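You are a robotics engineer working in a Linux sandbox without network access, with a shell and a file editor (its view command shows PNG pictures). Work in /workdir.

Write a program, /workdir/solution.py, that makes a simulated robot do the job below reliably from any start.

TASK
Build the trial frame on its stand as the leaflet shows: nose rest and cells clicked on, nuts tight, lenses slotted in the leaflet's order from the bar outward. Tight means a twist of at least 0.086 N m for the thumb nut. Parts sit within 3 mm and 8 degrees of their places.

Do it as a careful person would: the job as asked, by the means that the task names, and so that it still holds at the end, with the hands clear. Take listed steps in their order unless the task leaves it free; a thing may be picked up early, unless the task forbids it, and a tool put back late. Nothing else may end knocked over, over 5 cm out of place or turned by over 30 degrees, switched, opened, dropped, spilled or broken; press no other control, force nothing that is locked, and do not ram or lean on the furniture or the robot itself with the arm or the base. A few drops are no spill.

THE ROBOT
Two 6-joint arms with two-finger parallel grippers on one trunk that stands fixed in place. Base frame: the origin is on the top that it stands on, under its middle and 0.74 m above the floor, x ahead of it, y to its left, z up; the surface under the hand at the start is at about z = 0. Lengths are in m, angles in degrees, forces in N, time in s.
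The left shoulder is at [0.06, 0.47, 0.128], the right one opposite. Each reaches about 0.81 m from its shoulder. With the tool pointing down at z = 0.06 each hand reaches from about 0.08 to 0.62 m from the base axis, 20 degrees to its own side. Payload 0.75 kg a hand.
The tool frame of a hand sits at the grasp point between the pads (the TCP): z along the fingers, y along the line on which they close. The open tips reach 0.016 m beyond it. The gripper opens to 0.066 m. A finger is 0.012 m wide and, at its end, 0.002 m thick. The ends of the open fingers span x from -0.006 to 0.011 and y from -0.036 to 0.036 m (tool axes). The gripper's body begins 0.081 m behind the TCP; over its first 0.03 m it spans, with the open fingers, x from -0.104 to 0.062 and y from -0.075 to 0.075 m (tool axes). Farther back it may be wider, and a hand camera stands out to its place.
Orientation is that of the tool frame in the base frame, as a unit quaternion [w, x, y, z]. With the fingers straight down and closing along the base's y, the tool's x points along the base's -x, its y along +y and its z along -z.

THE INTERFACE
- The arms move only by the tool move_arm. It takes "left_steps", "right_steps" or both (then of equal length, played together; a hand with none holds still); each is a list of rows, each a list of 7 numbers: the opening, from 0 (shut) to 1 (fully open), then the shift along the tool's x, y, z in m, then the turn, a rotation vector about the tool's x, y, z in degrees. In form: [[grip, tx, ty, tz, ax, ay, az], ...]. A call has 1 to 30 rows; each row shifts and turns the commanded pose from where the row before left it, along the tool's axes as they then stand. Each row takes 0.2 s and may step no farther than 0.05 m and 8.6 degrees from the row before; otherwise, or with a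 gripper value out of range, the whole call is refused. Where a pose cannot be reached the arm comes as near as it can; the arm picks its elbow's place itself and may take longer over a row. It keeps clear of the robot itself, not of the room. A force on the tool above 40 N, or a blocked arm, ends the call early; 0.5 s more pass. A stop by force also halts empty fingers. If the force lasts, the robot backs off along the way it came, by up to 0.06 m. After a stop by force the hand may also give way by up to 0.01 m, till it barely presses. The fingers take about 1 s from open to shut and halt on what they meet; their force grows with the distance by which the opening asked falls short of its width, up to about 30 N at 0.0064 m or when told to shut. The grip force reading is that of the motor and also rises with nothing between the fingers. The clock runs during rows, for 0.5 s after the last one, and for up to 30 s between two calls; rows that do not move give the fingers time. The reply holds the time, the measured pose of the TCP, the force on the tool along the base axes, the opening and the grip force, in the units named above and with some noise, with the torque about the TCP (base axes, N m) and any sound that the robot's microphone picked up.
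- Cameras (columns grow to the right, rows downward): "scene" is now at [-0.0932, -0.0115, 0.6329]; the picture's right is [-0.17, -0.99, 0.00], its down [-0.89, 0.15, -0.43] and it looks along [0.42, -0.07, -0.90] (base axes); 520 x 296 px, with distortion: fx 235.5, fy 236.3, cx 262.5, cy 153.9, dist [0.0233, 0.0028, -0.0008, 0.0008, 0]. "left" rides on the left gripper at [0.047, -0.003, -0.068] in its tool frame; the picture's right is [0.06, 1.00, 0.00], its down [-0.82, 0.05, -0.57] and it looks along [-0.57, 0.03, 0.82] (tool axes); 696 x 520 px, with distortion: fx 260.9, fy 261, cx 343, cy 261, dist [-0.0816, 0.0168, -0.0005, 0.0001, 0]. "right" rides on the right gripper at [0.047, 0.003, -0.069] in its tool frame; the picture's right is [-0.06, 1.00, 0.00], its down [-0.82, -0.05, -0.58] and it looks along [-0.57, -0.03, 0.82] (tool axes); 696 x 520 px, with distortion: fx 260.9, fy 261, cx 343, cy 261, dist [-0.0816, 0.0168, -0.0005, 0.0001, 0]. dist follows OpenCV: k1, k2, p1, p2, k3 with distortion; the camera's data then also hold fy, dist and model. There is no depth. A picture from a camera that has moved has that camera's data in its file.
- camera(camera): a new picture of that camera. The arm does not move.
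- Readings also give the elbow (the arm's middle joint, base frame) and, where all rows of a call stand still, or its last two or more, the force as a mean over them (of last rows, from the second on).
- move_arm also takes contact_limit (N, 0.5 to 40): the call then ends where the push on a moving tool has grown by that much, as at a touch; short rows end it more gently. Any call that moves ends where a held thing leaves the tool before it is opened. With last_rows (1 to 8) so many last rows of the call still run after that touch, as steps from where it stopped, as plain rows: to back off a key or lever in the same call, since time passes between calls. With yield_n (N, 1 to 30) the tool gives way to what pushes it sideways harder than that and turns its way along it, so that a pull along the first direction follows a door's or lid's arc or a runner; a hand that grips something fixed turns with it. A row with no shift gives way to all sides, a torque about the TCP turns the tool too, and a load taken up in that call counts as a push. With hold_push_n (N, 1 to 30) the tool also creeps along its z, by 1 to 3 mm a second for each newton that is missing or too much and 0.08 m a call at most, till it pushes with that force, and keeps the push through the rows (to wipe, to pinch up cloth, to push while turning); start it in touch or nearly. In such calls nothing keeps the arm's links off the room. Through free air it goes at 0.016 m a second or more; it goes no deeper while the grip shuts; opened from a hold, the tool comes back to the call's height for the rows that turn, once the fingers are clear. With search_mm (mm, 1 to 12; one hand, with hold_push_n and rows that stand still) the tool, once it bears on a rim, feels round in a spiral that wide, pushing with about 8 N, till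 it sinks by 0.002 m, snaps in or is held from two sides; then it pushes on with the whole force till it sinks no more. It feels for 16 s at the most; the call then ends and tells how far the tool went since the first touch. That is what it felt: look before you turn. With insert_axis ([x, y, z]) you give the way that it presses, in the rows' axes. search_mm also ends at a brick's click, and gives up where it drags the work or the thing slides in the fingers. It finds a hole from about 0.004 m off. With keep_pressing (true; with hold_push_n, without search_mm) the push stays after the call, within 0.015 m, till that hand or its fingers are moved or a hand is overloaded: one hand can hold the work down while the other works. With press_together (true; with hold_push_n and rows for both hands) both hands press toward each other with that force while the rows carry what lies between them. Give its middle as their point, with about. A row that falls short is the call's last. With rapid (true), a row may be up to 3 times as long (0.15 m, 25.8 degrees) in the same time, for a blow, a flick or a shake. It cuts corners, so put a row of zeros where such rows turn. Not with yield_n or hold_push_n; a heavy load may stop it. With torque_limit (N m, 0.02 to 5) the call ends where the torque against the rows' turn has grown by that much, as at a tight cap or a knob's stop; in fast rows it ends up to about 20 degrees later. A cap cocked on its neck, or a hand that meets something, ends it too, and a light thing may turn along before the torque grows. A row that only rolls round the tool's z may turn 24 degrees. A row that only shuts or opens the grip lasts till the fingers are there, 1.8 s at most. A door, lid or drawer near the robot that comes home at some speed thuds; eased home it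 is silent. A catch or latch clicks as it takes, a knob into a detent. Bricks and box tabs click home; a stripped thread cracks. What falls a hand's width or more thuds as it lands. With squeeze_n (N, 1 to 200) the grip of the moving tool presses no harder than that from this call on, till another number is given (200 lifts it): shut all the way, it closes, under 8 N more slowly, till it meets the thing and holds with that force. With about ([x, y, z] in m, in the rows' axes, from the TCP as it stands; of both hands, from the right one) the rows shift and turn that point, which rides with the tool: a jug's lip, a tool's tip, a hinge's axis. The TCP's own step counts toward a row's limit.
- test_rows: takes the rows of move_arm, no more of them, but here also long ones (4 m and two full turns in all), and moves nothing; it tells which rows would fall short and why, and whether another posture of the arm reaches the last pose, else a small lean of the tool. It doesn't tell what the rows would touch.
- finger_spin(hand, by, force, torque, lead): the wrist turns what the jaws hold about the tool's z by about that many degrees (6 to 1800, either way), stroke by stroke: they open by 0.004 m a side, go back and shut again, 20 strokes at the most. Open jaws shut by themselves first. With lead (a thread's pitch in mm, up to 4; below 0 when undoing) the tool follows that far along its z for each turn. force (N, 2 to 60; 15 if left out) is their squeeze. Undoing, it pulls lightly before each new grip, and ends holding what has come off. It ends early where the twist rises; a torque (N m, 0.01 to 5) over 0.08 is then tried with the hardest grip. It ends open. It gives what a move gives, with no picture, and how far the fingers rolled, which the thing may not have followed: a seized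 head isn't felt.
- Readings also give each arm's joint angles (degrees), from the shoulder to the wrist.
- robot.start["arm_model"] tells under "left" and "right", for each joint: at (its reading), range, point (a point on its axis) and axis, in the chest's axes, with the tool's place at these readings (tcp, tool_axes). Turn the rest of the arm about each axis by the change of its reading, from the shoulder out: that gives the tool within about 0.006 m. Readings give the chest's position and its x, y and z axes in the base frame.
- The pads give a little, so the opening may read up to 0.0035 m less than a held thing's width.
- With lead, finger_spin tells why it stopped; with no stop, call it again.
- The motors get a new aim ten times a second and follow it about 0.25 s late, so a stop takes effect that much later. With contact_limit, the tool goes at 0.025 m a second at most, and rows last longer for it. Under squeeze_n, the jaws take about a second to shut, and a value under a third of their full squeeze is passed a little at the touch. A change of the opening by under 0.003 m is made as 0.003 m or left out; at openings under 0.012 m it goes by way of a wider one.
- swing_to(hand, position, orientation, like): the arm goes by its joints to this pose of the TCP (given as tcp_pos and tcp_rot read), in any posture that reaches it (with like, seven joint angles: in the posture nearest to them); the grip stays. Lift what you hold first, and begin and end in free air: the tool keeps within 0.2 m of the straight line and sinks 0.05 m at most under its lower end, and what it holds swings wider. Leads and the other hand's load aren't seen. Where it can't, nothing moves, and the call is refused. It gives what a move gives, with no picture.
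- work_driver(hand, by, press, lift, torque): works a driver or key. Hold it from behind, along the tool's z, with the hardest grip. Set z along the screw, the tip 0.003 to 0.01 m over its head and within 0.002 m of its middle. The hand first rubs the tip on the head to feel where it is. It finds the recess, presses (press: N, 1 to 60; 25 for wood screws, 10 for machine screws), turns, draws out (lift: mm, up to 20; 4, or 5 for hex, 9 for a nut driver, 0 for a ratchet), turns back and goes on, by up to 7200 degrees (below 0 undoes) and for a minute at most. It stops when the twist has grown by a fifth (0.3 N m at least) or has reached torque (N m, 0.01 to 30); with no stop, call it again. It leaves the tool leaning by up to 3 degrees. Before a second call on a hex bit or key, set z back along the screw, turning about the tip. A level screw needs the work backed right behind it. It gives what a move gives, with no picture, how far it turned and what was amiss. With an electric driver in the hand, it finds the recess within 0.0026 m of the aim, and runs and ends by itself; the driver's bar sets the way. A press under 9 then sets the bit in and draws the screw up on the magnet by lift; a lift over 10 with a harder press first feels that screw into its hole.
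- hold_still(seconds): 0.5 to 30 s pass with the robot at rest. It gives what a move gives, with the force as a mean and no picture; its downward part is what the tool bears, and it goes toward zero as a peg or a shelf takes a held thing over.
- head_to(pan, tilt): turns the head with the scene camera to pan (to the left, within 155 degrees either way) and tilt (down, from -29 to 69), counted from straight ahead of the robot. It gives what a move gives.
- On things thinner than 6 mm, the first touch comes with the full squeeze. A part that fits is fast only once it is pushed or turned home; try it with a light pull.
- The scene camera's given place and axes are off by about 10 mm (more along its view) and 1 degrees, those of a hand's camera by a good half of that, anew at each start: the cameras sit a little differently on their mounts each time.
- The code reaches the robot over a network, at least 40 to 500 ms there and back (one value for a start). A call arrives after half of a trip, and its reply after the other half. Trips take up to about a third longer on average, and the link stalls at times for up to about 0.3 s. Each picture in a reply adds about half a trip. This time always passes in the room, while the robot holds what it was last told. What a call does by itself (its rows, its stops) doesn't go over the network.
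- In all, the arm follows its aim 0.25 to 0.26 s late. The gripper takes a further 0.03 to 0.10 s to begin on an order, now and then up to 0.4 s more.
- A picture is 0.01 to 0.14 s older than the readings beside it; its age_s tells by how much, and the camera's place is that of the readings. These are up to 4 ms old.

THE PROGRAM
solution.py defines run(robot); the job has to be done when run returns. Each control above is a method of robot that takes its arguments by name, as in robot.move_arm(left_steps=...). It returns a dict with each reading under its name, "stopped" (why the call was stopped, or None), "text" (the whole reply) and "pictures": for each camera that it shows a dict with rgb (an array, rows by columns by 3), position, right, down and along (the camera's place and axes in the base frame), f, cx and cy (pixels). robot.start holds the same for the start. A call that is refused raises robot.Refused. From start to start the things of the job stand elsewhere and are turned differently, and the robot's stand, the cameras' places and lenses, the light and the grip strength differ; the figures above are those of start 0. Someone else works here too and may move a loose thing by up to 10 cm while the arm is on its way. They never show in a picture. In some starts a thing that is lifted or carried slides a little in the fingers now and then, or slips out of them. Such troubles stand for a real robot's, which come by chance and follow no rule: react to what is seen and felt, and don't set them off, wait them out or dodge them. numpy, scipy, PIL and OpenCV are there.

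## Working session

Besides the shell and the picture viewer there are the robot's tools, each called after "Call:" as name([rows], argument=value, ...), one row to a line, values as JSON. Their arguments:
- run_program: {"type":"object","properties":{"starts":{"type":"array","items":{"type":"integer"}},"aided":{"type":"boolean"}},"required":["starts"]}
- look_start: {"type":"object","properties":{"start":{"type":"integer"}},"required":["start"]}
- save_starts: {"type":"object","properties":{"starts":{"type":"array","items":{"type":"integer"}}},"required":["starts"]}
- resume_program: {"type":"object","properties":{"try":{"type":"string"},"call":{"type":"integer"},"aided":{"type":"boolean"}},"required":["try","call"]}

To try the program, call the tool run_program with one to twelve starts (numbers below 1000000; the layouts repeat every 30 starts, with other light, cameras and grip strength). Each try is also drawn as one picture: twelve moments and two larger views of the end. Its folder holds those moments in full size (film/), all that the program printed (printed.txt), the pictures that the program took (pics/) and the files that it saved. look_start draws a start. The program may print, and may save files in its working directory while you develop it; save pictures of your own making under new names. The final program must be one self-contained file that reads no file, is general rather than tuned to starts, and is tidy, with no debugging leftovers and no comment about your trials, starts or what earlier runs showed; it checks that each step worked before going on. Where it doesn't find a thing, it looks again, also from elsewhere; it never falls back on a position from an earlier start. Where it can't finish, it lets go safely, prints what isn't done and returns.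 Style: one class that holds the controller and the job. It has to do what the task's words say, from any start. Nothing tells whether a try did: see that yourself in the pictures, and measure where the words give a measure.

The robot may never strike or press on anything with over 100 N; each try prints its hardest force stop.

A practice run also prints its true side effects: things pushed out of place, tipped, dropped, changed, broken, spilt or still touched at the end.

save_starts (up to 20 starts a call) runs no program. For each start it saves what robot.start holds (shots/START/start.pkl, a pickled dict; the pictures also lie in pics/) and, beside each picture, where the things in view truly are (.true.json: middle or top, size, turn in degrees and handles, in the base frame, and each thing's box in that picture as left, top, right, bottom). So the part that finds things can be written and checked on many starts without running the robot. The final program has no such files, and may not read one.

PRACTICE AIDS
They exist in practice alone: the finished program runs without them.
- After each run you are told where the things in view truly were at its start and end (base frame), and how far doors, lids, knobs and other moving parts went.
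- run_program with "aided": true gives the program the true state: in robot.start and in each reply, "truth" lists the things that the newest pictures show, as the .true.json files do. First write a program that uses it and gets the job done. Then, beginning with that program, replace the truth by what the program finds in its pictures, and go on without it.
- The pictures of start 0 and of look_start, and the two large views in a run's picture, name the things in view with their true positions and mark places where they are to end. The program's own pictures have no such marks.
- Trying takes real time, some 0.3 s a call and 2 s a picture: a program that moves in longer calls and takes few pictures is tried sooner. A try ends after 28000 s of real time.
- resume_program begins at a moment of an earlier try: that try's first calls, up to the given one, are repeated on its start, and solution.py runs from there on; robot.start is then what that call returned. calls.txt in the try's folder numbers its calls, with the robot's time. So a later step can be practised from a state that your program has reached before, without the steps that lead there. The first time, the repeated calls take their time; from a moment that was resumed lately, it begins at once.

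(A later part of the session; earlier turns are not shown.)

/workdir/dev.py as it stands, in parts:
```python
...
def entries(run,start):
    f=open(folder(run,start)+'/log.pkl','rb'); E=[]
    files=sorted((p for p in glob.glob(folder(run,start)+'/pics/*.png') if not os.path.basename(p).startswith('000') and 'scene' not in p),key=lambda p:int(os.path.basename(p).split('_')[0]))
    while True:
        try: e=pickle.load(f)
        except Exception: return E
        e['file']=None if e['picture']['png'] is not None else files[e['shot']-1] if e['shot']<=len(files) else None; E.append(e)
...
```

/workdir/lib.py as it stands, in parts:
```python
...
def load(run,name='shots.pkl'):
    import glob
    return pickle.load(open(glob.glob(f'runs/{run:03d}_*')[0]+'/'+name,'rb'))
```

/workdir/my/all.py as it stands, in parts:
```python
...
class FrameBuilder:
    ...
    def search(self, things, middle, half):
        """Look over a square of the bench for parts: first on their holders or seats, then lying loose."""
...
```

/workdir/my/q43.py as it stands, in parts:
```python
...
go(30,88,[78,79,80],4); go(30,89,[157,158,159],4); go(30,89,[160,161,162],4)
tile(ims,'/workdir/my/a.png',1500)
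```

Call:
run_program(starts=[300,301,302,303,304,305,306,307,308,309,310,311])

```text
start 300: the program ran to its end; ended at 4915 s after 2390 calls; force stops 0; side effects: none; picture: runs/040_start300/film.png
truly, at the start (base frame, m): trial frame stand middle [0.295, 0.013, 0.041], turned 15.0 degrees; bridge bar middle [0.382, -0.227, 0.032], turned -91.0 degrees; side arm middle [0.325, 0.34, 0.033], turned -88.0 degrees; side arm middle [0.326, 0.302, 0.033], turned -88.0 degrees; minus sphere lens middle [0.312, -0.224, 0.038], turned -91.0 degrees; plus sphere lens middle [0.253, -0.16, 0.038], turned -91.0 degrees; minus cylinder lens middle [0.25, -0.284, 0.038], turned -91.0 degrees; plus cylinder lens middle [0.313, -0.162, 0.038], turned -91.0 degrees; filter lens middle [0.252, -0.222, 0.038], turned -91.0 degrees; prism lens middle [0.31, -0.286, 0.038], turned -91.0 degrees; nose rest middle [0.23, 0.168, 0.012], turned 170.0 degrees; lens cell middle [0.397, 0.207, 0.042], turned -88.0 degrees; thumb nut middle [0.24, 0.238, 0.014], turned -47.0 degrees; lens cell middle [0.304, 0.175, 0.028], turned -19.0 degrees; thumb nut middle [0.386, 0.257, 0.014], turned -19.0 degrees; trial lens board middle [0.32, -0.226, 0.012], turned -91.0 degrees
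truly, at the end (base frame, m): trial frame stand middle [0.295, 0.013, 0.041], turned 15.0 degrees; bridge bar middle [0.304, -0.016, 0.076], turned 16.0 degrees; side arm middle [0.354, 0.064, 0.067], turned 16.0 degrees; side arm middle [0.219, 0.027, 0.067], turned 16.0 degrees; plus cylinder lens middle [0.313, -0.162, 0.038], turned -91.0 degrees; lens cell middle [0.276, -0.036, 0.048], turned 16.0 degrees; thumb nut middle [0.236, -0.035, 0.086], turned 39.0 degrees; orange t-shirt middle [0.302, 0.487, 0.028], its own corners (two of the hem, then the upper outer ends) [[0.239, 0.505, 0.002], [0.268, 0.418, 0.002], [0.298, 0.391, 0.001], [0.258, 0.569, 0.001]], the middle of its top edge [0.402, 0.466, 0.002], 20% lying open; frame parts board middle [0.329, 0.26, 0.035], turned -88.0 degrees; trial lens board middle [0.32, -0.226, 0.012], turned -91.0 degrees
Not done: right nut, red lens, black lens, yellow lens, blue lens, green lens, white lens. Last trouble: the right nut is nowhere to be seen

start 301: the program ran to its end; ended at 1501 s after 1003 calls; force stops 0; side effects: none; picture: runs/040_start301/film.png
truly, at the start (base frame, m): trial frame stand middle [0.244, -0.026, 0.041], turned -12.0 degrees; bridge bar middle [0.367, -0.31, 0.032], turned -109.0 degrees; side arm middle [0.321, 0.283, 0.033], turned -90.0 degrees; side arm middle [0.321, 0.245, 0.033], turned -90.0 degrees; minus sphere lens middle [0.301, -0.286, 0.038], turned -109.0 degrees; plus sphere lens middle [0.264, -0.208, 0.038], turned -109.0 degrees; minus cylinder lens middle [0.225, -0.326, 0.038], turned -109.0 degrees; plus cylinder lens middle [0.321, -0.227, 0.038], turned -109.0 degrees; filter lens middle [0.244, -0.267, 0.038], turned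 -109.0 degrees; prism lens middle [0.282, -0.345, 0.038], turned -109.0 degrees; nose rest middle [0.398, 0.201, 0.016], turned 69.0 degrees; lens cell middle [0.427, 0.125, 0.018], turned 141.0 degrees; thumb nut middle [0.21, 0.174, 0.007], turned 89.0 degrees; lens cell middle [0.323, 0.148, 0.042], turned -90.0 degrees; thumb nut middle [0.252, 0.115, 0.014], turned 147.0 degrees; frame parts board middle [0.322, 0.203, 0.035], turned -90.0 degrees
truly, at the end (base frame, m): trial frame stand middle [0.244, -0.026, 0.041], turned -12.0 degrees; bridge bar middle [0.238, -0.055, 0.076], turned -12.0 degrees; side arm middle [0.183, 0.022, 0.067], turned -12.0 degrees; side arm middle [0.319, -0.007, 0.067], turned -12.0 degrees; minus sphere lens middle [0.202, -0.06, 0.051], turned -12.0 degrees; plus sphere lens middle [0.268, -0.075, 0.051], turned -13.0 degrees; plus cylinder lens middle [0.265, -0.081, 0.051], turned -13.0 degrees; filter lens middle [0.202, -0.075, 0.051], turned -12.0 degrees; prism lens middle [0.265, -0.088, 0.051], turned -13.0 degrees; nose rest middle [0.239, -0.049, 0.062], turned -13.0 degrees; lens cell middle [0.266, -0.073, 0.048], turned -13.0 degrees; thumb nut middle [0.306, -0.07, 0.086], turned 144.0 degrees; lens cell middle [0.204, -0.059, 0.048], turned -12.0 degrees; thumb nut middle [0.169, -0.04, 0.086], turned -97.0 degrees; orange t-shirt middle [0.302, 0.437, 0.028], its own corners (two of the hem, then the upper outer ends) [[0.239, 0.455, 0.002], [0.268, 0.368, 0.002], [0.298, 0.341, 0.001], [0.258, 0.519, 0.001]], the middle of its top edge [0.402, 0.416, 0.002], 20% lying open; trial lens board middle [0.308, -0.29, 0.012], turned -109.0 degrees

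start 302: the program ran to its end; ended at 2041 s after 1137 calls; force stops 0; side effects: none; picture: runs/040_start302/film.png
truly, at the start (base frame, m): trial frame stand middle [0.344, 0.017, 0.041], turned 77.0 degrees; bridge bar middle [0.379, -0.24, 0.032], turned -96.0 degrees; side arm middle [0.301, 0.327, 0.033], turned -86.0 degrees; side arm middle [0.304, 0.289, 0.033], turned -86.0 degrees; minus sphere lens middle [0.31, -0.231, 0.038], turned -96.0 degrees; plus sphere lens middle [0.256, -0.163, 0.038], turned -96.0 degrees; minus cylinder lens middle [0.244, -0.287, 0.038], turned -96.0 degrees; plus cylinder lens middle [0.316, -0.169, 0.038], turned -96.0 degrees; filter lens middle [0.25, -0.225, 0.038], turned -96.0 degrees; prism lens middle [0.303, -0.293, 0.038], turned -96.0 degrees; nose rest middle [0.225, 0.214, 0.016], turned -176.0 degrees; lens cell middle [0.379, 0.198, 0.042], turned -86.0 degrees; thumb nut middle [0.374, 0.248, 0.014], turned 131.0 degrees; lens cell middle [0.313, 0.193, 0.042], turned -86.0 degrees; thumb nut middle [0.317, 0.254, 0.014], turned 43.0 degrees; frame parts board middle [0.308, 0.248, 0.035], turned -86.0 degrees
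truly, at the end (base frame, m): trial frame stand middle [0.345, 0.017, 0.041], turned 77.0 degrees; bridge bar middle [0.373, 0.01, 0.076], turned 77.0 degrees; side arm middle [0.327, 0.093, 0.067], turned 77.0 degrees; side arm middle [0.295, -0.044, 0.067], turned 78.0 degrees; minus sphere lens middle [0.379, -0.022, 0.051], turned 77.0 degrees; plus sphere lens middle [0.392, 0.037, 0.051], turned 77.0 degrees; minus cylinder lens middle [0.385, -0.027, 0.051], turned 77.0 degrees; plus cylinder lens middle [0.399, 0.036, 0.051], turned 77.0 degrees; filter lens middle [0.392, -0.027, 0.051], turned 77.0 degrees; prism lens middle [0.406, 0.034, 0.051], turned 77.0 degrees; nose rest middle [0.368, 0.012, 0.062], turned 77.0 degrees; lens cell middle [0.377, -0.023, 0.048], turned 77.0 degrees; thumb nut middle [0.358, -0.058, 0.086], turned 135.0 degrees; lens cell middle [0.391, 0.039, 0.048], turned 77.0 degrees; thumb nut middle [0.389, 0.079, 0.086], turned 169.0 degrees; orange t-shirt middle [0.302, 0.487, 0.028], its own corners (two of the hem, then the upper outer ends) [[0.239, 0.505, 0.002], [0.268, 0.418, 0.002], [0.298, 0.391, 0.001], [0.258, 0.569, 0.001]], the middle of its top edge [0.402, 0.466, 0.002], 20% lying open

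start 303: the program ran to its end; ended at 1830 s after 1182 calls; force stops 0; side effects: none; picture: runs/040_start303/film.png
truly, at the start (base frame, m): trial frame stand middle [0.345, 0.018, 0.041], turned 74.0 degrees; bridge bar middle [0.394, -0.225, 0.032], turned -96.0 degrees; side arm middle [0.321, 0.333, 0.033], turned -90.0 degrees; side arm middle [0.321, 0.295, 0.033], turned -90.0 degrees; minus sphere lens middle [0.325, -0.216, 0.038], turned -96.0 degrees; plus sphere lens middle [0.271, -0.148, 0.038], turned -96.0 degrees; minus cylinder lens middle [0.259, -0.271, 0.038], turned -96.0 degrees; plus cylinder lens middle [0.331, -0.154, 0.038], turned -96.0 degrees; filter lens middle [0.265, -0.209, 0.038], turned -96.0 degrees; prism lens middle [0.318, -0.277, 0.038], turned -96.0 degrees; nose rest middle [0.193, 0.207, 0.009], turned -168.0 degrees; lens cell middle [0.38, 0.158, 0.02], turned -88.0 degrees; thumb nut middle [0.247, 0.251, 0.014], turned -90.0 degrees; lens cell middle [0.3, 0.198, 0.028], turned -170.0 degrees; thumb nut middle [0.344, 0.264, 0.014], turned -164.0 degrees; trial lens board middle [0.332, -0.218, 0.012], turned -96.0 degrees
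truly, at the end (base frame, m): trial frame stand middle [0.345, 0.018, 0.041], turned 74.0 degrees; bridge bar middle [0.373, 0.009, 0.076], turned 74.0 degrees; side arm middle [0.332, 0.094, 0.067], turned 73.0 degrees; side arm middle [0.292, -0.04, 0.067], turned 73.0 degrees; minus sphere lens middle [0.377, -0.025, 0.051], turned 73.0 degrees; plus sphere lens middle [0.395, 0.038, 0.051], turned 74.0 degrees; minus cylinder lens middle [0.383, -0.026, 0.051], turned 73.0 degrees; plus cylinder lens middle [0.401, 0.033, 0.051], turned 74.0 degrees; filter lens middle [0.39, -0.029, 0.051], turned 73.0 degrees; prism lens middle [0.408, 0.031, 0.051], turned 74.0 degrees; nose rest middle [0.368, 0.01, 0.062], turned 72.0 degrees; lens cell middle [0.393, 0.036, 0.048], turned 74.0 degrees; thumb nut middle [0.354, -0.059, 0.086], turned -158.0 degrees; lens cell middle [0.375, -0.025, 0.048], turned 73.0 degrees; thumb nut middle [0.393, 0.076, 0.086], turned -107.0 degrees; orange t-shirt middle [0.302, 0.487, 0.028], its own corners (two of the hem, then the upper outer ends) [[0.239, 0.505, 0.002], [0.267, 0.418, 0.002], [0.298, 0.391, 0.001], [0.258, 0.569, 0.001]], the middle of its top edge [0.401, 0.466, 0.002], 20% lying open

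start 304: the program ran to its end; ended at 1591 s after 1038 calls; force stops 0; side effects: none; picture: runs/040_start304/film.png
truly, at the start (base frame, m): trial frame stand middle [0.237, 0.022, 0.041], turned -158.0 degrees; bridge bar middle [0.378, -0.246, 0.032], turned -99.0 degrees; side arm middle [0.321, 0.333, 0.033], turned -90.0 degrees; side arm middle [0.321, 0.295, 0.033], turned -90.0 degrees; minus sphere lens middle [0.309, -0.233, 0.038], turned -99.0 degrees; plus sphere lens middle [0.26, -0.162, 0.038], turned -99.0 degrees; minus cylinder lens middle [0.24, -0.284, 0.038], turned -99.0 degrees; plus cylinder lens middle [0.32, -0.172, 0.038], turned -99.0 degrees; filter lens middle [0.25, -0.223, 0.038], turned -99.0 degrees; prism lens middle [0.299, -0.294, 0.038], turned -99.0 degrees; nose rest middle [0.334, 0.169, 0.016], turned -41.0 degrees; lens cell middle [0.392, 0.234, 0.028], turned 113.0 degrees; thumb nut middle [0.253, 0.231, 0.014], turned 8.0 degrees; lens cell middle [0.328, 0.242, 0.028], turned -93.0 degrees; thumb nut middle [0.223, 0.288, 0.014], turned 118.0 degrees; trial lens board middle [0.317, -0.236, 0.012], turned -99.0 degrees
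truly, at the end (base frame, m): trial frame stand middle [0.237, 0.014, 0.041], turned -157.0 degrees; bridge bar middle [0.225, 0.041, 0.076], turned -157.0 degrees; side arm middle [0.185, -0.045, 0.067], turned -158.0 degrees; side arm middle [0.314, 0.01, 0.067], turned -158.0 degrees; minus sphere lens middle [0.249, 0.065, 0.051], turned -157.0 degrees; plus sphere lens middle [0.192, 0.042, 0.051], turned -158.0 degrees; minus cylinder lens middle [0.246, 0.072, 0.051], turned -157.0 degrees; plus cylinder lens middle [0.19, 0.048, 0.051], turned -158.0 degrees; filter lens middle [0.242, 0.077, 0.051], turned -157.0 degrees; prism lens middle [0.187, 0.054, 0.051], turned -158.0 degrees; nose rest middle [0.228, 0.036, 0.062], turned -155.0 degrees; lens cell middle [0.191, 0.04, 0.048], turned -158.0 degrees; thumb nut middle [0.161, 0.014, 0.086], turned -169.0 degrees; lens cell middle [0.25, 0.064, 0.048], turned -157.0 degrees; thumb nut middle [0.29, 0.069, 0.086], turned 35.0 degrees; orange t-shirt middle [0.302, 0.487, 0.028], its own corners (two of the hem, then the upper outer ends) [[0.239, 0.505, 0.002], [0.268, 0.418, 0.002], [0.298, 0.391, 0.001], [0.258, 0.569, 0.001]], the middle of its top edge [0.402, 0.466, 0.002], 20% lying open

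start 305: the program ran to its end; ended at 1953 s after 1051 calls; force stops 0; side effects: none; picture: runs/040_start305/film.png
truly, at the start (base frame, m): trial frame stand middle [0.257, 0.025, 0.041], turned -172.0 degrees; bridge bar middle [0.381, -0.223, 0.032], turned -99.0 degrees; side arm middle [0.321, 0.333, 0.033], turned -90.0 degrees; side arm middle [0.321, 0.295, 0.033], turned -90.0 degrees; minus sphere lens middle [0.312, -0.21, 0.038], turned -99.0 degrees; plus sphere lens middle [0.263, -0.139, 0.038], turned -99.0 degrees; minus cylinder lens middle [0.243, -0.261, 0.038], turned -99.0 degrees; plus cylinder lens middle [0.323, -0.148, 0.038], turned -99.0 degrees; filter lens middle [0.253, -0.2, 0.038], turned -99.0 degrees; prism lens middle [0.302, -0.271, 0.038], turned -99.0 degrees; nose rest middle [0.215, 0.214, 0.012], turned -163.0 degrees; lens cell middle [0.389, 0.198, 0.042], turned -90.0 degrees; thumb nut middle [0.276, 0.142, 0.007], turned 0.0 degrees; lens cell middle [0.323, 0.198, 0.042], turned -90.0 degrees; thumb nut middle [0.254, 0.243, 0.014], turned -76.0 degrees; frame parts board middle [0.322, 0.253, 0.035], turned -90.0 degrees
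truly, at the end (base frame, m): trial frame stand middle [0.258, 0.022, 0.041], turned -172.0 degrees; bridge bar middle [0.253, 0.051, 0.076], turned -171.0 degrees; side arm middle [0.332, -0.001, 0.067], turned -171.0 degrees; side arm middle [0.193, -0.023, 0.067], turned -172.0 degrees; minus sphere lens middle [0.285, 0.069, 0.051], turned -171.0 degrees; plus sphere lens middle [0.221, 0.059, 0.051], turned -171.0 degrees; minus cylinder lens middle [0.28, 0.075, 0.051], turned -171.0 degrees; plus cylinder lens middle [0.218, 0.066, 0.051], turned -171.0 degrees; filter lens middle [0.28, 0.082, 0.051], turned -171.0 degrees; prism lens middle [0.216, 0.072, 0.051], turned -171.0 degrees; nose rest middle [0.254, 0.046, 0.062], turned -172.0 degrees; lens cell middle [0.22, 0.058, 0.048], turned -171.0 degrees; thumb nut middle [0.184, 0.041, 0.086], turned 38.0 degrees; lens cell middle [0.283, 0.068, 0.048], turned -171.0 degrees; thumb nut middle [0.322, 0.062, 0.086], turned -140.0 degrees; orange t-shirt middle [0.302, 0.487, 0.028], its own corners (two of the hem, then the upper outer ends) [[0.239, 0.505, 0.002], [0.267, 0.418, 0.002], [0.298, 0.391, 0.001], [0.258, 0.569, 0.001]], the middle of its top edge [0.401, 0.466, 0.002], 20% lying open

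start 306: the program ran to its end; ended at 2346 s after 1356 calls; force stops 0; side effects: none; picture: runs/040_start306/film.png
truly, at the start (base frame, m): trial frame stand middle [0.241, -0.077, 0.041], turned 155.0 degrees; bridge bar middle [0.379, -0.347, 0.032], turned -107.0 degrees; side arm middle [0.313, 0.24, 0.033], turned 80.0 degrees; side arm middle [0.327, 0.197, 0.033], turned -94.0 degrees; minus sphere lens middle [0.313, -0.325, 0.038], turned -107.0 degrees; plus sphere lens middle [0.273, -0.248, 0.038], turned -107.0 degrees; plus cylinder lens middle [0.331, -0.266, 0.038], turned -107.0 degrees; filter lens middle [0.255, -0.308, 0.038], turned -107.0 degrees; prism lens middle [0.295, -0.384, 0.038], turned -107.0 degrees; nose rest middle [0.396, 0.029, 0.012], turned -73.0 degrees; lens cell middle [0.405, 0.14, 0.028], turned 6.0 degrees; thumb nut middle [0.344, 0.158, 0.014], turned -77.0 degrees; lens cell middle [0.323, 0.1, 0.042], turned -94.0 degrees; thumb nut middle [0.4, 0.079, 0.014], turned 32.0 degrees; frame parts board middle [0.326, 0.155, 0.035], turned -94.0 degrees; trial lens board middle [0.32, -0.329, 0.012], turned -107.0 degrees
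truly, at the end (base frame, m): trial frame stand middle [0.24, -0.081, 0.041], turned 155.0 degrees; bridge bar middle [0.253, -0.055, 0.076], turned 155.0 degrees; side arm middle [0.163, -0.082, 0.067], turned 154.0 degrees; side arm middle [0.289, -0.142, 0.067], turned 154.0 degrees; minus sphere lens middle [0.29, -0.058, 0.051], turned 155.0 degrees; plus sphere lens middle [0.231, -0.03, 0.051], turned 154.0 degrees; minus cylinder lens middle [0.289, -0.05, 0.051], turned 155.0 degrees; plus cylinder lens middle [0.234, -0.024, 0.051], turned 154.0 degrees; filter lens middle [0.295, -0.045, 0.051], turned 155.0 degrees; prism lens middle [0.237, -0.018, 0.051], turned 154.0 degrees; nose rest middle [0.251, -0.06, 0.062], turned 155.0 degrees; lens cell middle [0.229, -0.031, 0.048], turned 154.0 degrees; thumb nut middle [0.317, -0.085, 0.086], turned 111.0 degrees; lens cell middle [0.287, -0.058, 0.048], turned 155.0 degrees; thumb nut middle [0.19, -0.025, 0.086], turned 48.0 degrees; orange t-shirt middle [0.302, 0.387, 0.028], its own corners (two of the hem, then the upper outer ends) [[0.239, 0.405, 0.002], [0.268, 0.318, 0.002], [0.298, 0.291, 0.001], [0.258, 0.469, 0.001]], the middle of its top edge [0.402, 0.366, 0.002], 20% lying open

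start 307: the program ran to its end; ended at 1622 s after 1051 calls; force stops 0; side effects: none; picture: runs/040_start307/film.png
truly, at the start (base frame, m): trial frame stand middle [0.309, 0.014, 0.041], turned -88.0 degrees; bridge bar middle [0.397, -0.205, 0.032], turned -86.0 degrees; side arm middle [0.321, 0.333, 0.033], turned -90.0 degrees; side arm middle [0.321, 0.295, 0.033], turned -90.0 degrees; minus sphere lens middle [0.327, -0.209, 0.038], turned -86.0 degrees; plus sphere lens middle [0.262, -0.151, 0.038], turned -86.0 degrees; minus cylinder lens middle [0.272, -0.275, 0.038], turned -86.0 degrees; plus cylinder lens middle [0.322, -0.147, 0.038], turned -86.0 degrees; filter lens middle [0.267, -0.213, 0.038], turned -86.0 degrees; prism lens middle [0.331, -0.271, 0.038], turned -86.0 degrees; nose rest middle [0.219, 0.214, 0.012], turned -162.0 degrees; lens cell middle [0.389, 0.198, 0.042], turned -90.0 degrees; thumb nut middle [0.353, 0.137, 0.006], turned 50.0 degrees; lens cell middle [0.275, 0.19, 0.028], turned -128.0 degrees; thumb nut middle [0.287, 0.251, 0.014], turned -90.0 degrees; trial lens board middle [0.335, -0.21, 0.012], turned -86.0 degrees
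truly, at the end (base frame, m): trial frame stand middle [0.309, 0.014, 0.041], turned -88.0 degrees; bridge bar middle [0.279, 0.013, 0.076], turned -88.0 degrees; side arm middle [0.345, -0.055, 0.067], turned -88.0 degrees; side arm middle [0.341, 0.085, 0.067], turned -88.0 degrees; minus sphere lens middle [0.265, 0.046, 0.051], turned -88.0 degrees; plus sphere lens middle [0.268, -0.018, 0.051], turned -88.0 degrees; minus cylinder lens middle [0.258, 0.044, 0.051], turned -88.0 degrees; plus cylinder lens middle [0.261, -0.018, 0.051], turned -88.0 degrees; filter lens middle [0.252, 0.043, 0.051], turned -88.0 degrees; prism lens middle [0.253, -0.021, 0.051], turned -88.0 degrees; nose rest middle [0.285, 0.013, 0.062], turned -88.0 degrees; lens cell middle [0.266, 0.044, 0.048], turned -88.0 degrees; thumb nut middle [0.282, -0.057, 0.086], turned 155.0 degrees; lens cell middle [0.269, -0.019, 0.048], turned -88.0 degrees; thumb nut middle [0.277, 0.083, 0.086], turned 179.0 degrees; orange t-shirt middle [0.302, 0.487, 0.028], its own corners (two of the hem, then the upper outer ends) [[0.239, 0.505, 0.002], [0.267, 0.418, 0.002], [0.298, 0.391, 0.001], [0.258, 0.569, 0.001]], the middle of its top edge [0.401, 0.466, 0.002], 20% lying open

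start 308: the program ran to its end; ended at 1880 s after 1070 calls; force stops 0; side effects: none; picture: runs/040_start308/film.png
truly, at the start (base frame, m): trial frame stand middle [0.236, 0.029, 0.041], turned 174.0 degrees; bridge bar middle [0.38, -0.212, 0.032], turned -84.0 degrees; side arm middle [0.288, 0.328, 0.033], turned -81.0 degrees; side arm middle [0.294, 0.29, 0.033], turned -81.0 degrees; minus sphere lens middle [0.31, -0.218, 0.038], turned -84.0 degrees; plus sphere lens middle [0.244, -0.162, 0.038], turned -84.0 degrees; minus cylinder lens middle [0.257, -0.285, 0.038], turned -84.0 degrees; plus cylinder lens middle [0.304, -0.156, 0.038], turned -84.0 degrees; filter lens middle [0.25, -0.224, 0.038], turned -84.0 degrees; prism lens middle [0.316, -0.279, 0.038], turned -84.0 degrees; nose rest middle [0.224, 0.2, 0.016], turned 82.0 degrees; lens cell middle [0.38, 0.159, 0.028], turned -3.0 degrees; thumb nut middle [0.337, 0.258, 0.014], turned 23.0 degrees; lens cell middle [0.312, 0.195, 0.042], turned -81.0 degrees; thumb nut middle [0.303, 0.254, 0.014], turned -26.0 degrees; frame parts board middle [0.302, 0.249, 0.035], turned -81.0 degrees
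truly, at the end (base frame, m): trial frame stand middle [0.233, 0.02, 0.041], turned 176.0 degrees; bridge bar middle [0.236, 0.05, 0.076], turned 176.0 degrees; side arm middle [0.301, -0.019, 0.067], turned 175.0 degrees; side arm middle [0.161, -0.008, 0.067], turned 176.0 degrees; minus sphere lens middle [0.271, 0.06, 0.051], turned 176.0 degrees; plus sphere lens middle [0.203, 0.065, 0.051], turned 176.0 degrees; minus cylinder lens middle [0.268, 0.068, 0.051], turned 176.0 degrees; plus cylinder lens middle [0.207, 0.072, 0.051], turned 176.0 degrees; filter lens middle [0.271, 0.074, 0.051], turned 176.0 degrees; prism lens middle [0.207, 0.079, 0.051], turned 176.0 degrees; nose rest middle [0.235, 0.044, 0.062], turned 176.0 degrees; lens cell middle [0.205, 0.064, 0.048], turned 176.0 degrees; thumb nut middle [0.166, 0.055, 0.086], turned 41.0 degrees; lens cell middle [0.269, 0.059, 0.048], turned 176.0 degrees; thumb nut middle [0.306, 0.045, 0.086], turned 73.0 degrees; orange t-shirt middle [0.302, 0.487, 0.028], its own corners (two of the hem, then the upper outer ends) [[0.239, 0.505, 0.002], [0.268, 0.418, 0.002], [0.298, 0.391, 0.001], [0.258, 0.569, 0.001]], the middle of its top edge [0.402, 0.466, 0.002], 20% lying open

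start 309: the program ran to its end; ended at 1792 s after 1036 calls; force stops 0; side effects: none; picture: runs/040_start309/film.png
truly, at the start (base frame, m): trial frame stand middle [0.229, -0.033, 0.041], turned -174.0 degrees; bridge bar middle [0.384, -0.294, 0.032], turned -100.0 degrees; side arm middle [0.321, 0.283, 0.033], turned -90.0 degrees; side arm middle [0.321, 0.245, 0.033], turned -90.0 degrees; minus sphere lens middle [0.315, -0.28, 0.038], turned -100.0 degrees; plus sphere lens middle [0.267, -0.209, 0.038], turned -100.0 degrees; minus cylinder lens middle [0.245, -0.331, 0.038], turned -100.0 degrees; plus cylinder lens middle [0.326, -0.219, 0.038], turned -100.0 degrees; filter lens middle [0.256, -0.27, 0.038], turned -100.0 degrees; prism lens middle [0.304, -0.341, 0.038], turned -100.0 degrees; nose rest middle [0.234, 0.113, 0.014], turned -102.0 degrees; lens cell middle [0.388, 0.197, 0.028], turned 19.0 degrees; thumb nut middle [0.259, 0.177, 0.014], turned 78.0 degrees; lens cell middle [0.421, 0.119, 0.019], turned 159.0 degrees; thumb nut middle [0.349, 0.113, 0.014], turned -62.0 degrees; trial lens board middle [0.323, -0.283, 0.012], turned -100.0 degrees
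truly, at the end (base frame, m): trial frame stand middle [0.23, -0.035, 0.041], turned -174.0 degrees; bridge bar middle [0.227, -0.006, 0.076], turned -174.0 degrees; side arm middle [0.164, -0.077, 0.067], turned -174.0 degrees; side arm middle [0.303, -0.061, 0.067], turned -174.0 degrees; minus sphere lens middle [0.259, 0.011, 0.051], turned -174.0 degrees; plus sphere lens middle [0.196, 0.003, 0.051], turned -174.0 degrees; plus cylinder lens middle [0.192, 0.01, 0.051], turned -174.0 degrees; nose rest middle [0.228, -0.012, 0.062], turned -174.0 degrees; lens cell middle [0.194, 0.002, 0.048], turned -174.0 degrees; thumb nut middle [0.297, 0.002, 0.086], turned 113.0 degrees; lens cell middle [0.258, 0.009, 0.048], turned -174.0 degrees; thumb nut middle [0.157, -0.014, 0.086], turned -120.0 degrees; orange t-shirt middle [0.302, 0.437, 0.028], its own corners (two of the hem, then the upper outer ends) [[0.239, 0.455, 0.002], [0.268, 0.368, 0.002], [0.298, 0.341, 0.001], [0.258, 0.519, 0.001]], the middle of its top edge [0.402, 0.416, 0.002], 20% lying open; trial lens board middle [0.323, -0.283, 0.012], turned -100.0 degrees; frame parts board middle [0.322, 0.202, 0.035], turned -90.0 degrees

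start 310: the program ran to its end; ended at 1512 s after 994 calls; force stops 0; side effects: none; picture: runs/040_start310/film.png
truly, at the start (base frame, m): trial frame stand middle [0.266, -0.031, 0.041], turned 85.0 degrees; bridge bar middle [0.403, -0.264, 0.032], turned -88.0 degrees; side arm middle [0.34, 0.287, 0.033], turned -94.0 degrees; side arm middle [0.338, 0.249, 0.033], turned -94.0 degrees; minus sphere lens middle [0.333, -0.265, 0.038], turned -88.0 degrees; plus sphere lens middle [0.27, -0.205, 0.038], turned -88.0 degrees; minus cylinder lens middle [0.275, -0.329, 0.038], turned -88.0 degrees; plus cylinder lens middle [0.33, -0.203, 0.038], turned -88.0 degrees; filter lens middle [0.273, -0.267, 0.038], turned -88.0 degrees; prism lens middle [0.335, -0.327, 0.038], turned -88.0 degrees; nose rest middle [0.277, 0.159, 0.016], turned 63.0 degrees; lens cell middle [0.399, 0.148, 0.042], turned -94.0 degrees; thumb nut middle [0.336, 0.207, 0.014], turned 18.0 degrees; lens cell middle [0.333, 0.152, 0.042], turned -94.0 degrees; thumb nut middle [0.236, 0.131, 0.014], turned -53.0 degrees; trial lens board middle [0.341, -0.267, 0.012], turned -88.0 degrees
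truly, at the end (base frame, m): trial frame stand middle [0.266, -0.031, 0.041], turned 85.0 degrees; bridge bar middle [0.296, -0.034, 0.076], turned 85.0 degrees; side arm middle [0.226, -0.098, 0.067], turned 85.0 degrees; side arm middle [0.239, 0.041, 0.067], turned 84.0 degrees; minus sphere lens middle [0.306, -0.066, 0.051], turned 85.0 degrees; plus sphere lens middle [0.311, -0.002, 0.051], turned 85.0 degrees; minus cylinder lens middle [0.313, -0.067, 0.051], turned 85.0 degrees; plus cylinder lens middle [0.318, -0.003, 0.051], turned 85.0 degrees; filter lens middle [0.319, -0.067, 0.051], turned 85.0 degrees; prism lens middle [0.325, -0.004, 0.051], turned 85.0 degrees; nose rest middle [0.29, -0.034, 0.062], turned 85.0 degrees; lens cell middle [0.31, -0.003, 0.048], turned 85.0 degrees; thumb nut middle [0.289, -0.104, 0.086], turned -51.0 degrees; lens cell middle [0.304, -0.067, 0.048], turned 85.0 degrees; thumb nut middle [0.302, 0.035, 0.086], turned -93.0 degrees; orange t-shirt middle [0.302, 0.437, 0.028], its own corners (two of the hem, then the upper outer ends) [[0.239, 0.455, 0.002], [0.267, 0.368, 0.002], [0.298, 0.341, 0.001], [0.258, 0.519, 0.001]], the middle of its top edge [0.401, 0.416, 0.002], 20% lying open

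start 311: the program ran to its end; ended at 1623 s after 1064 calls; force stops 0; side effects: none; picture: runs/040_start311/film.png
truly, at the start (base frame, m): trial frame stand middle [0.328, 0.013, 0.041], turned -90.0 degrees; bridge bar middle [0.388, -0.208, 0.032], turned -92.0 degrees; side arm middle [0.321, 0.333, 0.033], turned -90.0 degrees; side arm middle [0.321, 0.295, 0.033], turned -90.0 degrees; minus sphere lens middle [0.319, -0.204, 0.038], turned -92.0 degrees; plus sphere lens middle [0.261, -0.14, 0.038], turned -92.0 degrees; minus cylinder lens middle [0.257, -0.264, 0.038], turned -92.0 degrees; plus cylinder lens middle [0.321, -0.142, 0.038], turned -92.0 degrees; filter lens middle [0.259, -0.202, 0.038], turned -92.0 degrees; prism lens middle [0.317, -0.266, 0.038], turned -92.0 degrees; nose rest middle [0.236, 0.241, 0.014], turned 12.0 degrees; lens cell middle [0.375, 0.164, 0.02], turned -108.0 degrees; thumb nut middle [0.412, 0.237, 0.014], turned 28.0 degrees; lens cell middle [0.323, 0.198, 0.042], turned -90.0 degrees; thumb nut middle [0.32, 0.139, 0.006], turned 112.0 degrees; trial lens board middle [0.326, -0.206, 0.012], turned -92.0 degrees
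truly, at the end (base frame, m): trial frame stand middle [0.329, 0.013, 0.041], turned -90.0 degrees; bridge bar middle [0.299, 0.014, 0.076], turned -90.0 degrees; side arm middle [0.363, -0.056, 0.067], turned -90.0 degrees; side arm middle [0.363, 0.084, 0.067], turned -90.0 degrees; minus sphere lens middle [0.287, 0.044, 0.051], turned -89.0 degrees; plus sphere lens middle [0.287, -0.016, 0.051], turned -90.0 degrees; minus cylinder lens middle [0.279, 0.048, 0.051], turned -89.0 degrees; plus cylinder lens middle [0.279, -0.017, 0.051], turned -90.0 degrees; filter lens middle [0.273, 0.047, 0.051], turned -89.0 degrees; prism lens middle [0.273, -0.017, 0.051], turned -90.0 degrees; nose rest middle [0.305, 0.014, 0.062], turned -91.0 degrees; lens cell middle [0.288, -0.018, 0.048], turned -90.0 degrees; thumb nut middle [0.299, 0.084, 0.086], turned 108.0 degrees; lens cell middle [0.288, 0.046, 0.048], turned -89.0 degrees; thumb nut middle [0.299, -0.056, 0.086], turned -163.0 degrees; orange t-shirt middle [0.302, 0.487, 0.028], its own corners (two of the hem, then the upper outer ends) [[0.239, 0.505, 0.002], [0.267, 0.418, 0.002], [0.298, 0.391, 0.001], [0.258, 0.569, 0.001]], the middle of its top edge [0.401, 0.466, 0.002], 20% lying open
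```

```bash
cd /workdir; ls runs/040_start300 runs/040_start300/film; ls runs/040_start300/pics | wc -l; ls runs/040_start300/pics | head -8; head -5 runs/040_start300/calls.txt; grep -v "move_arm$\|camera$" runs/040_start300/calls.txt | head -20
```

```text
runs/040_start300:
calls.txt
film
film.png
pics
printed.txt
solution.py

runs/040_start300/film:
00_0s.png
01_102s.png
02_219s.png
03_429s.png
04_829s.png
05_1136s.png
06_1735s.png
07_2375s.png
08_3088s.png
09_3605s.png
10_4211s.png
11_4915s.png
1800
000_left.json
000_left.png
000_right.json
000_right.png
000_scene.json
000_scene.png
003_right.json
003_right.png
1 3.1 s swing_to
2 4.9 s move_arm
3 5.0 s camera
4 9.8 s swing_to
5 11.2 s move_arm
1 3.1 s swing_to
4 9.8 s swing_to
178 271.2 s swing_to
647 921.9 s swing_to
650 927.0 s swing_to
663 957.9 s swing_to
1046 1836.5 s swing_to
1269 2343.0 s swing_to
1467 2799.0 s swing_to
1781 3523.3 s swing_to
1811 3589.2 s swing_to
```

View /workdir/runs/040_start300/film.png

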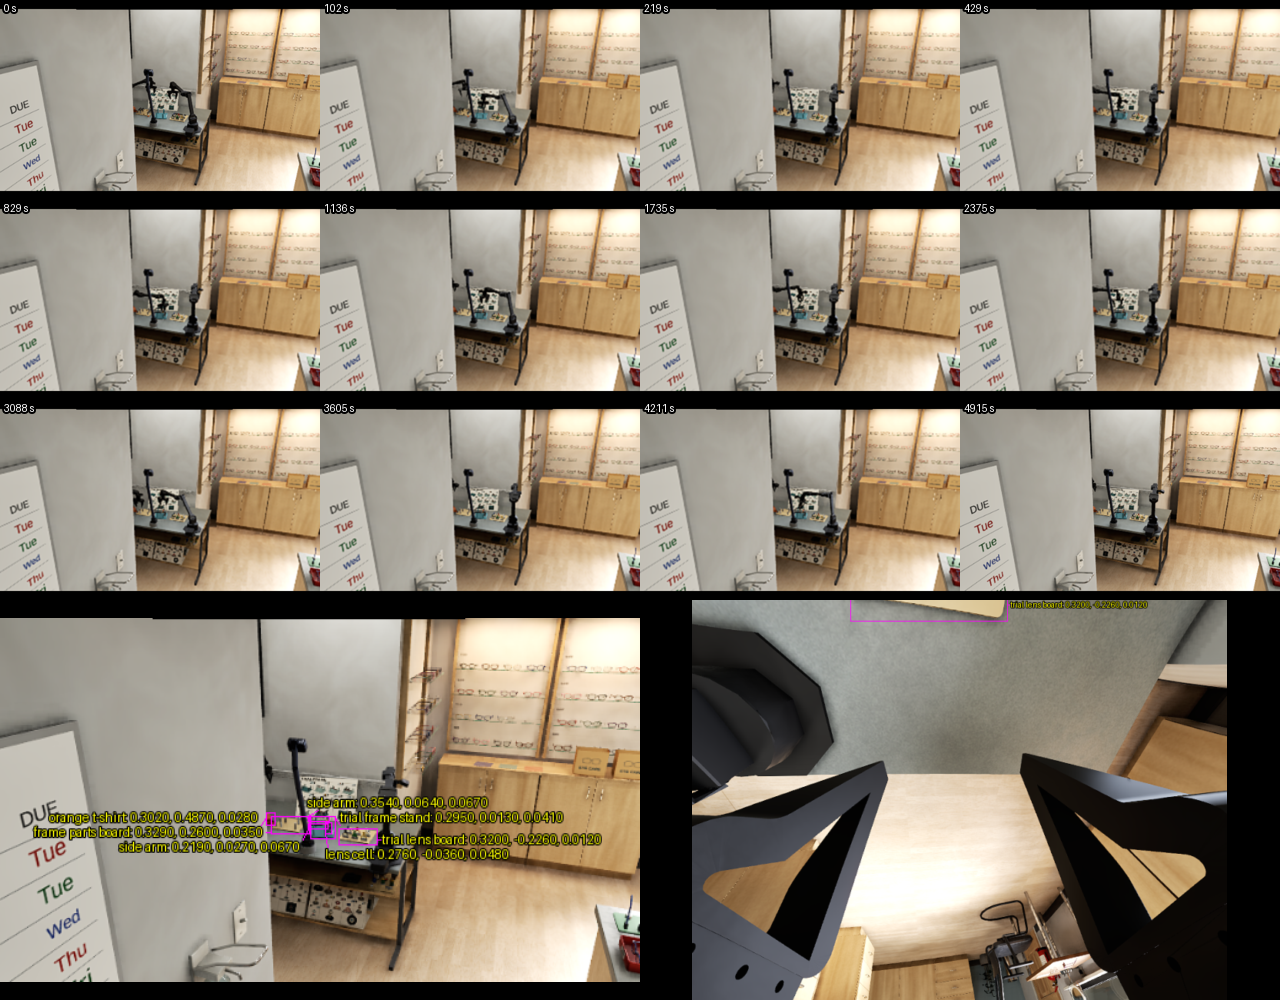

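```bash
cd /workdir && cat > my/u1.py <<'E'
# sheet of the program's own pictures of an unlogged run: u1.py run start first last [step] [crop]
import sys,glob,re,cv2,numpy as np,json
run,s,a,b=map(int,sys.argv[1:5]); step=int(sys.argv[5]) if len(sys.argv)>5 else 1
d=f'/workdir/runs/{run:03d}_start{s}'
F=sorted((int(re.search(r'(\d+)_\w+\.png',f)[1]),f) for f in glob.glob(d+'/pics/*.png') if '/000_' not in f)
T={int(l.split()[0]):l.split()[1] for l in open(d+'/calls.txt')}
if b<0: F=F[a:]
else: F=[x for x in F if a<=x[0]<=b][::step]
tiles=[]
for k,f in F:
    im=cv2.imread(f); h,w=im.shape[:2]; im=im[int(h*.02):int(h*.62),int(w*.24):int(w*.76)]
    W=int(sys.argv[6]) if len(sys.argv)>6 else 260
    im=cv2.resize(im,(W,int(W*im.shape[0]/im.shape[1])),interpolation=cv2.INTER_AREA)
    cv2.putText(im,f'{k}{f.split("_")[-1][0]} {T.get(k)}',(2,14),0,0.5,(255,0,255),2); tiles.append(im)
n=max(1,1560//tiles[0].shape[1]); tiles=[cv2.resize(t,tiles[0].shape[1::-1]) for t in tiles]
while len(tiles)%n: tiles.append(tiles[0]*0)
cv2.imwrite('/workdir/my/a.png',np.vstack([np.hstack(tiles[i:i+n]) for i in range(0,len(tiles),n)])); print(len(F))
E
cat runs/040_start300/pics/003_right.json | head -c 600; echo; grep camera runs/040_start300/calls.txt | awk '$2>700 && $2<1250 {printf "%s:%d ",$1,$2}'
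```

```text
{"position": [0.2273, -0.1989, 0.3887], "right": [0.0572, 0.9983, -0.0048], "down": [0.787, -0.0421, 0.6155], "along": [0.6143, -0.039, -0.7882], "f": 260.9, "cx": 343.0, "cy": 261.0, "fy": 261.0, "dist": [-0.0816, 0.0168, -0.0005, 0.0001, 0], "model": "radial", "age_s": 0.05}
484:703 486:704 533:782 535:786 537:788 587:839 589:843 591:847 593:851 595:868 597:871 607:881 609:885 611:886 617:892 646:920 649:925 652:930 655:939 657:942 659:946 662:955 665:959 667:963 670:972 672:976 675:984 677:988 679:991 682:1000 685:1009 687:1013 689:1017 692:1028 694:1032 696:1035 698:1039 700:1044 702:1047 704:1054 706:1058 708:1063 710:1067 712:1071 714:1075 716:1079 718:1083 720:1087 722:1091 724:1097 726:1100 729:1108 731:1111 734:1120 736:1124 738:1127 741:1135 744:1143 746:1147 749:1156 751:1160 753:1165 755:1168 757:1172 759:1176 761:1179 763:1186 765:1189 767:1193 769:1200 771:1203 773:1207 775:1211 777:1216 779:1220 781:1226 783:1230 785:1234 787:1238 789:1243 791:1247 
```

```bash
cd /workdir && python my/u1.py 40 300 585 690
```

```text
10
```

View /workdir/my/a.png

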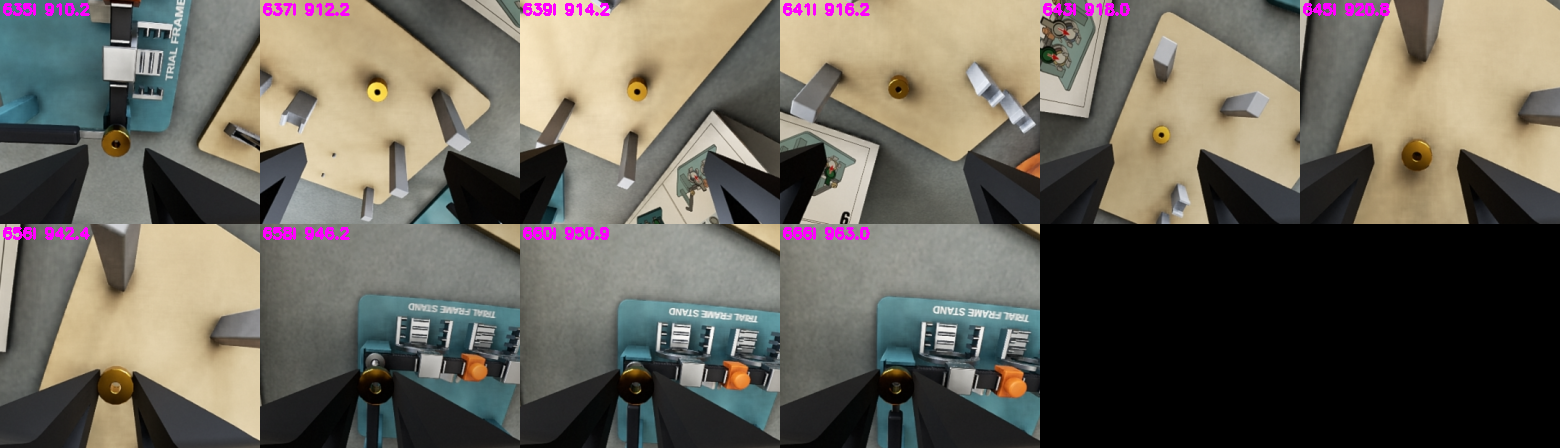

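```bash
cd /workdir && python my/u1.py 40 300 666 790
```

```text
41
```

View /workdir/my/a.png

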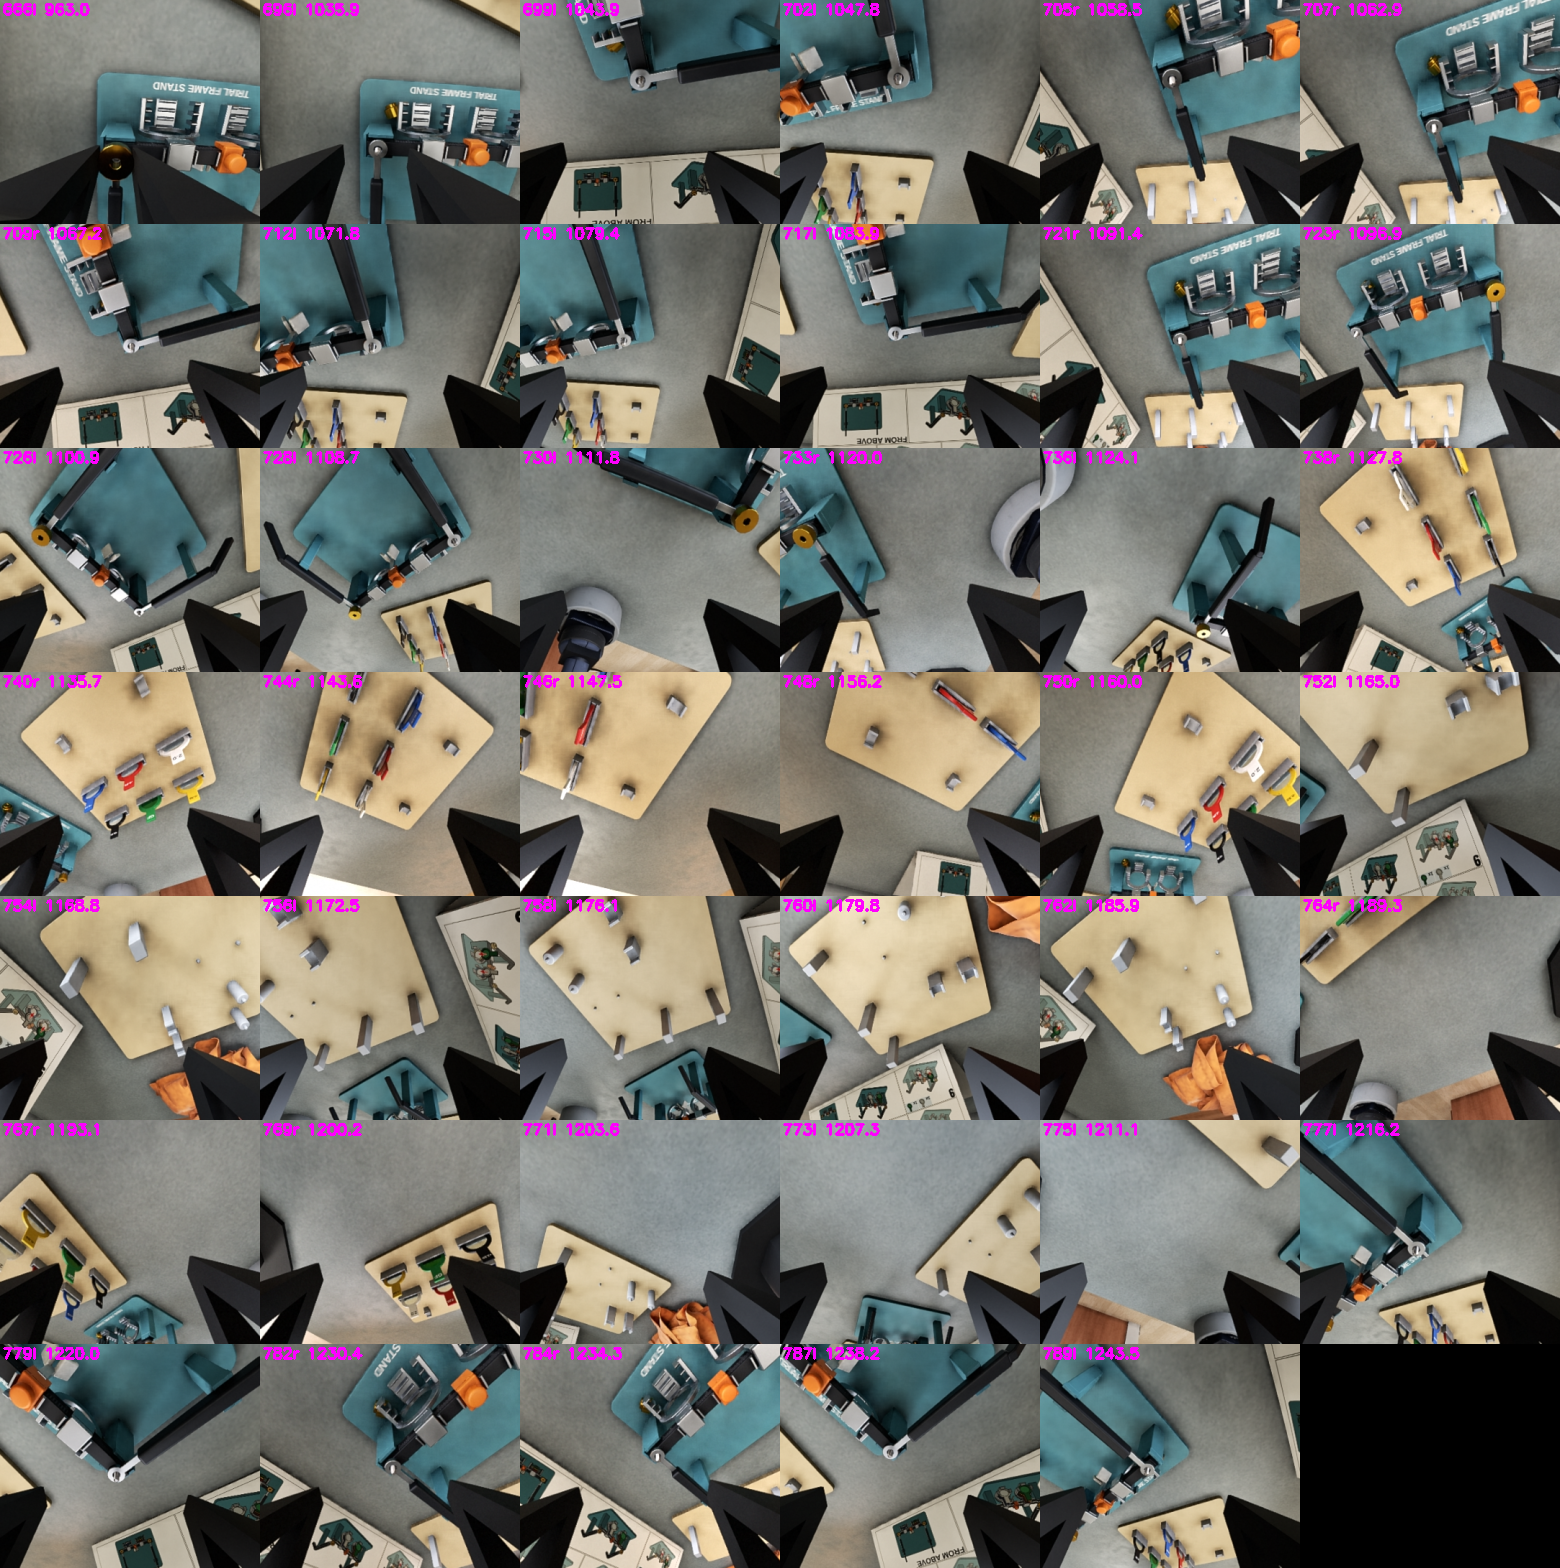

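```bash
cd /workdir && python - <<'E'
import cv2,numpy as np,glob
d='runs/040_start300/pics/'
t=[]
for k,c in ((645,(340,200)),(656,(330,235)),(658,(330,235)),(660,(330,235)),(666,(330,235)),(696,(345,190)),(705,(300,100)),(707,(260,130))):
    im=cv2.imread(glob.glob(d+f'{k}_*.png')[0]); x,y=c
    im=cv2.resize(im[max(0,y-65):max(0,y-65)+130,x-65:x+65],(390,390),interpolation=cv2.INTER_CUBIC); im=np.uint8(255*(im/255)**0.7)
    cv2.putText(im,str(k),(2,16),0,0.6,(255,0,255),2); t.append(im)
cv2.imwrite('my/a.png',np.vstack([np.hstack(t[:4]),np.hstack(t[4:])]))
E
sed -n 607,650p runs/040_start300/calls.txt | awk '{printf "%s:%s:%s ",$1,$2,substr($4,1,3)}'; for k in 658 660 666 696; do python -c "
import json,glob;j=json.load(open(glob.glob('/workdir/runs/040_start300/pics/${k}_*.json')[0]));print($k,j['position'],j['along'],j['age_s'])"; done
```

```text
607:881.6:cam 608:885.2:mov 609:885.3:cam 610:886.8:mov 611:886.9:cam 612:888.4:mov 613:889.4:mov 614:890.4:mov 615:891.3:mov 616:892.3:mov 617:892.4:cam 618:893.8:mov 619:894.8:mov 620:895.8:mov 621:896.7:mov 622:897.7:mov 623:898.7:mov 624:899.7:mov 625:900.7:mov 626:901.7:mov 627:902.5:mov 628:903.5:mov 629:904.5:mov 630:905.5:mov 631:906.5:mov 632:907.5:mov 633:908.4:mov 634:909.2:mov 635:910.2:mov 636:911.2:mov 637:912.2:mov 638:913.2:mov 639:914.2:mov 640:915.2:mov 641:916.2:mov 642:917.2:mov 643:918.0:mov 644:918.9:mov 645:920.8:mov 646:920.8:cam 647:921.9:swi 648:925.8:mov 649:925.8:cam 650:927.0:swi 658 [0.3784, -0.026, 0.211] [-0.1193, 0.4179, -0.9007] 0.03
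660 [0.3799, -0.0304, 0.2057] [-0.1159, 0.4202, -0.9] 0.046
666 [0.3822, -0.0306, 0.1898] [-0.122, 0.4256, -0.8966] 0.043
696 [0.3806, -0.0302, 0.2095] [-0.1072, 0.4101, -0.9057] 0.026
```

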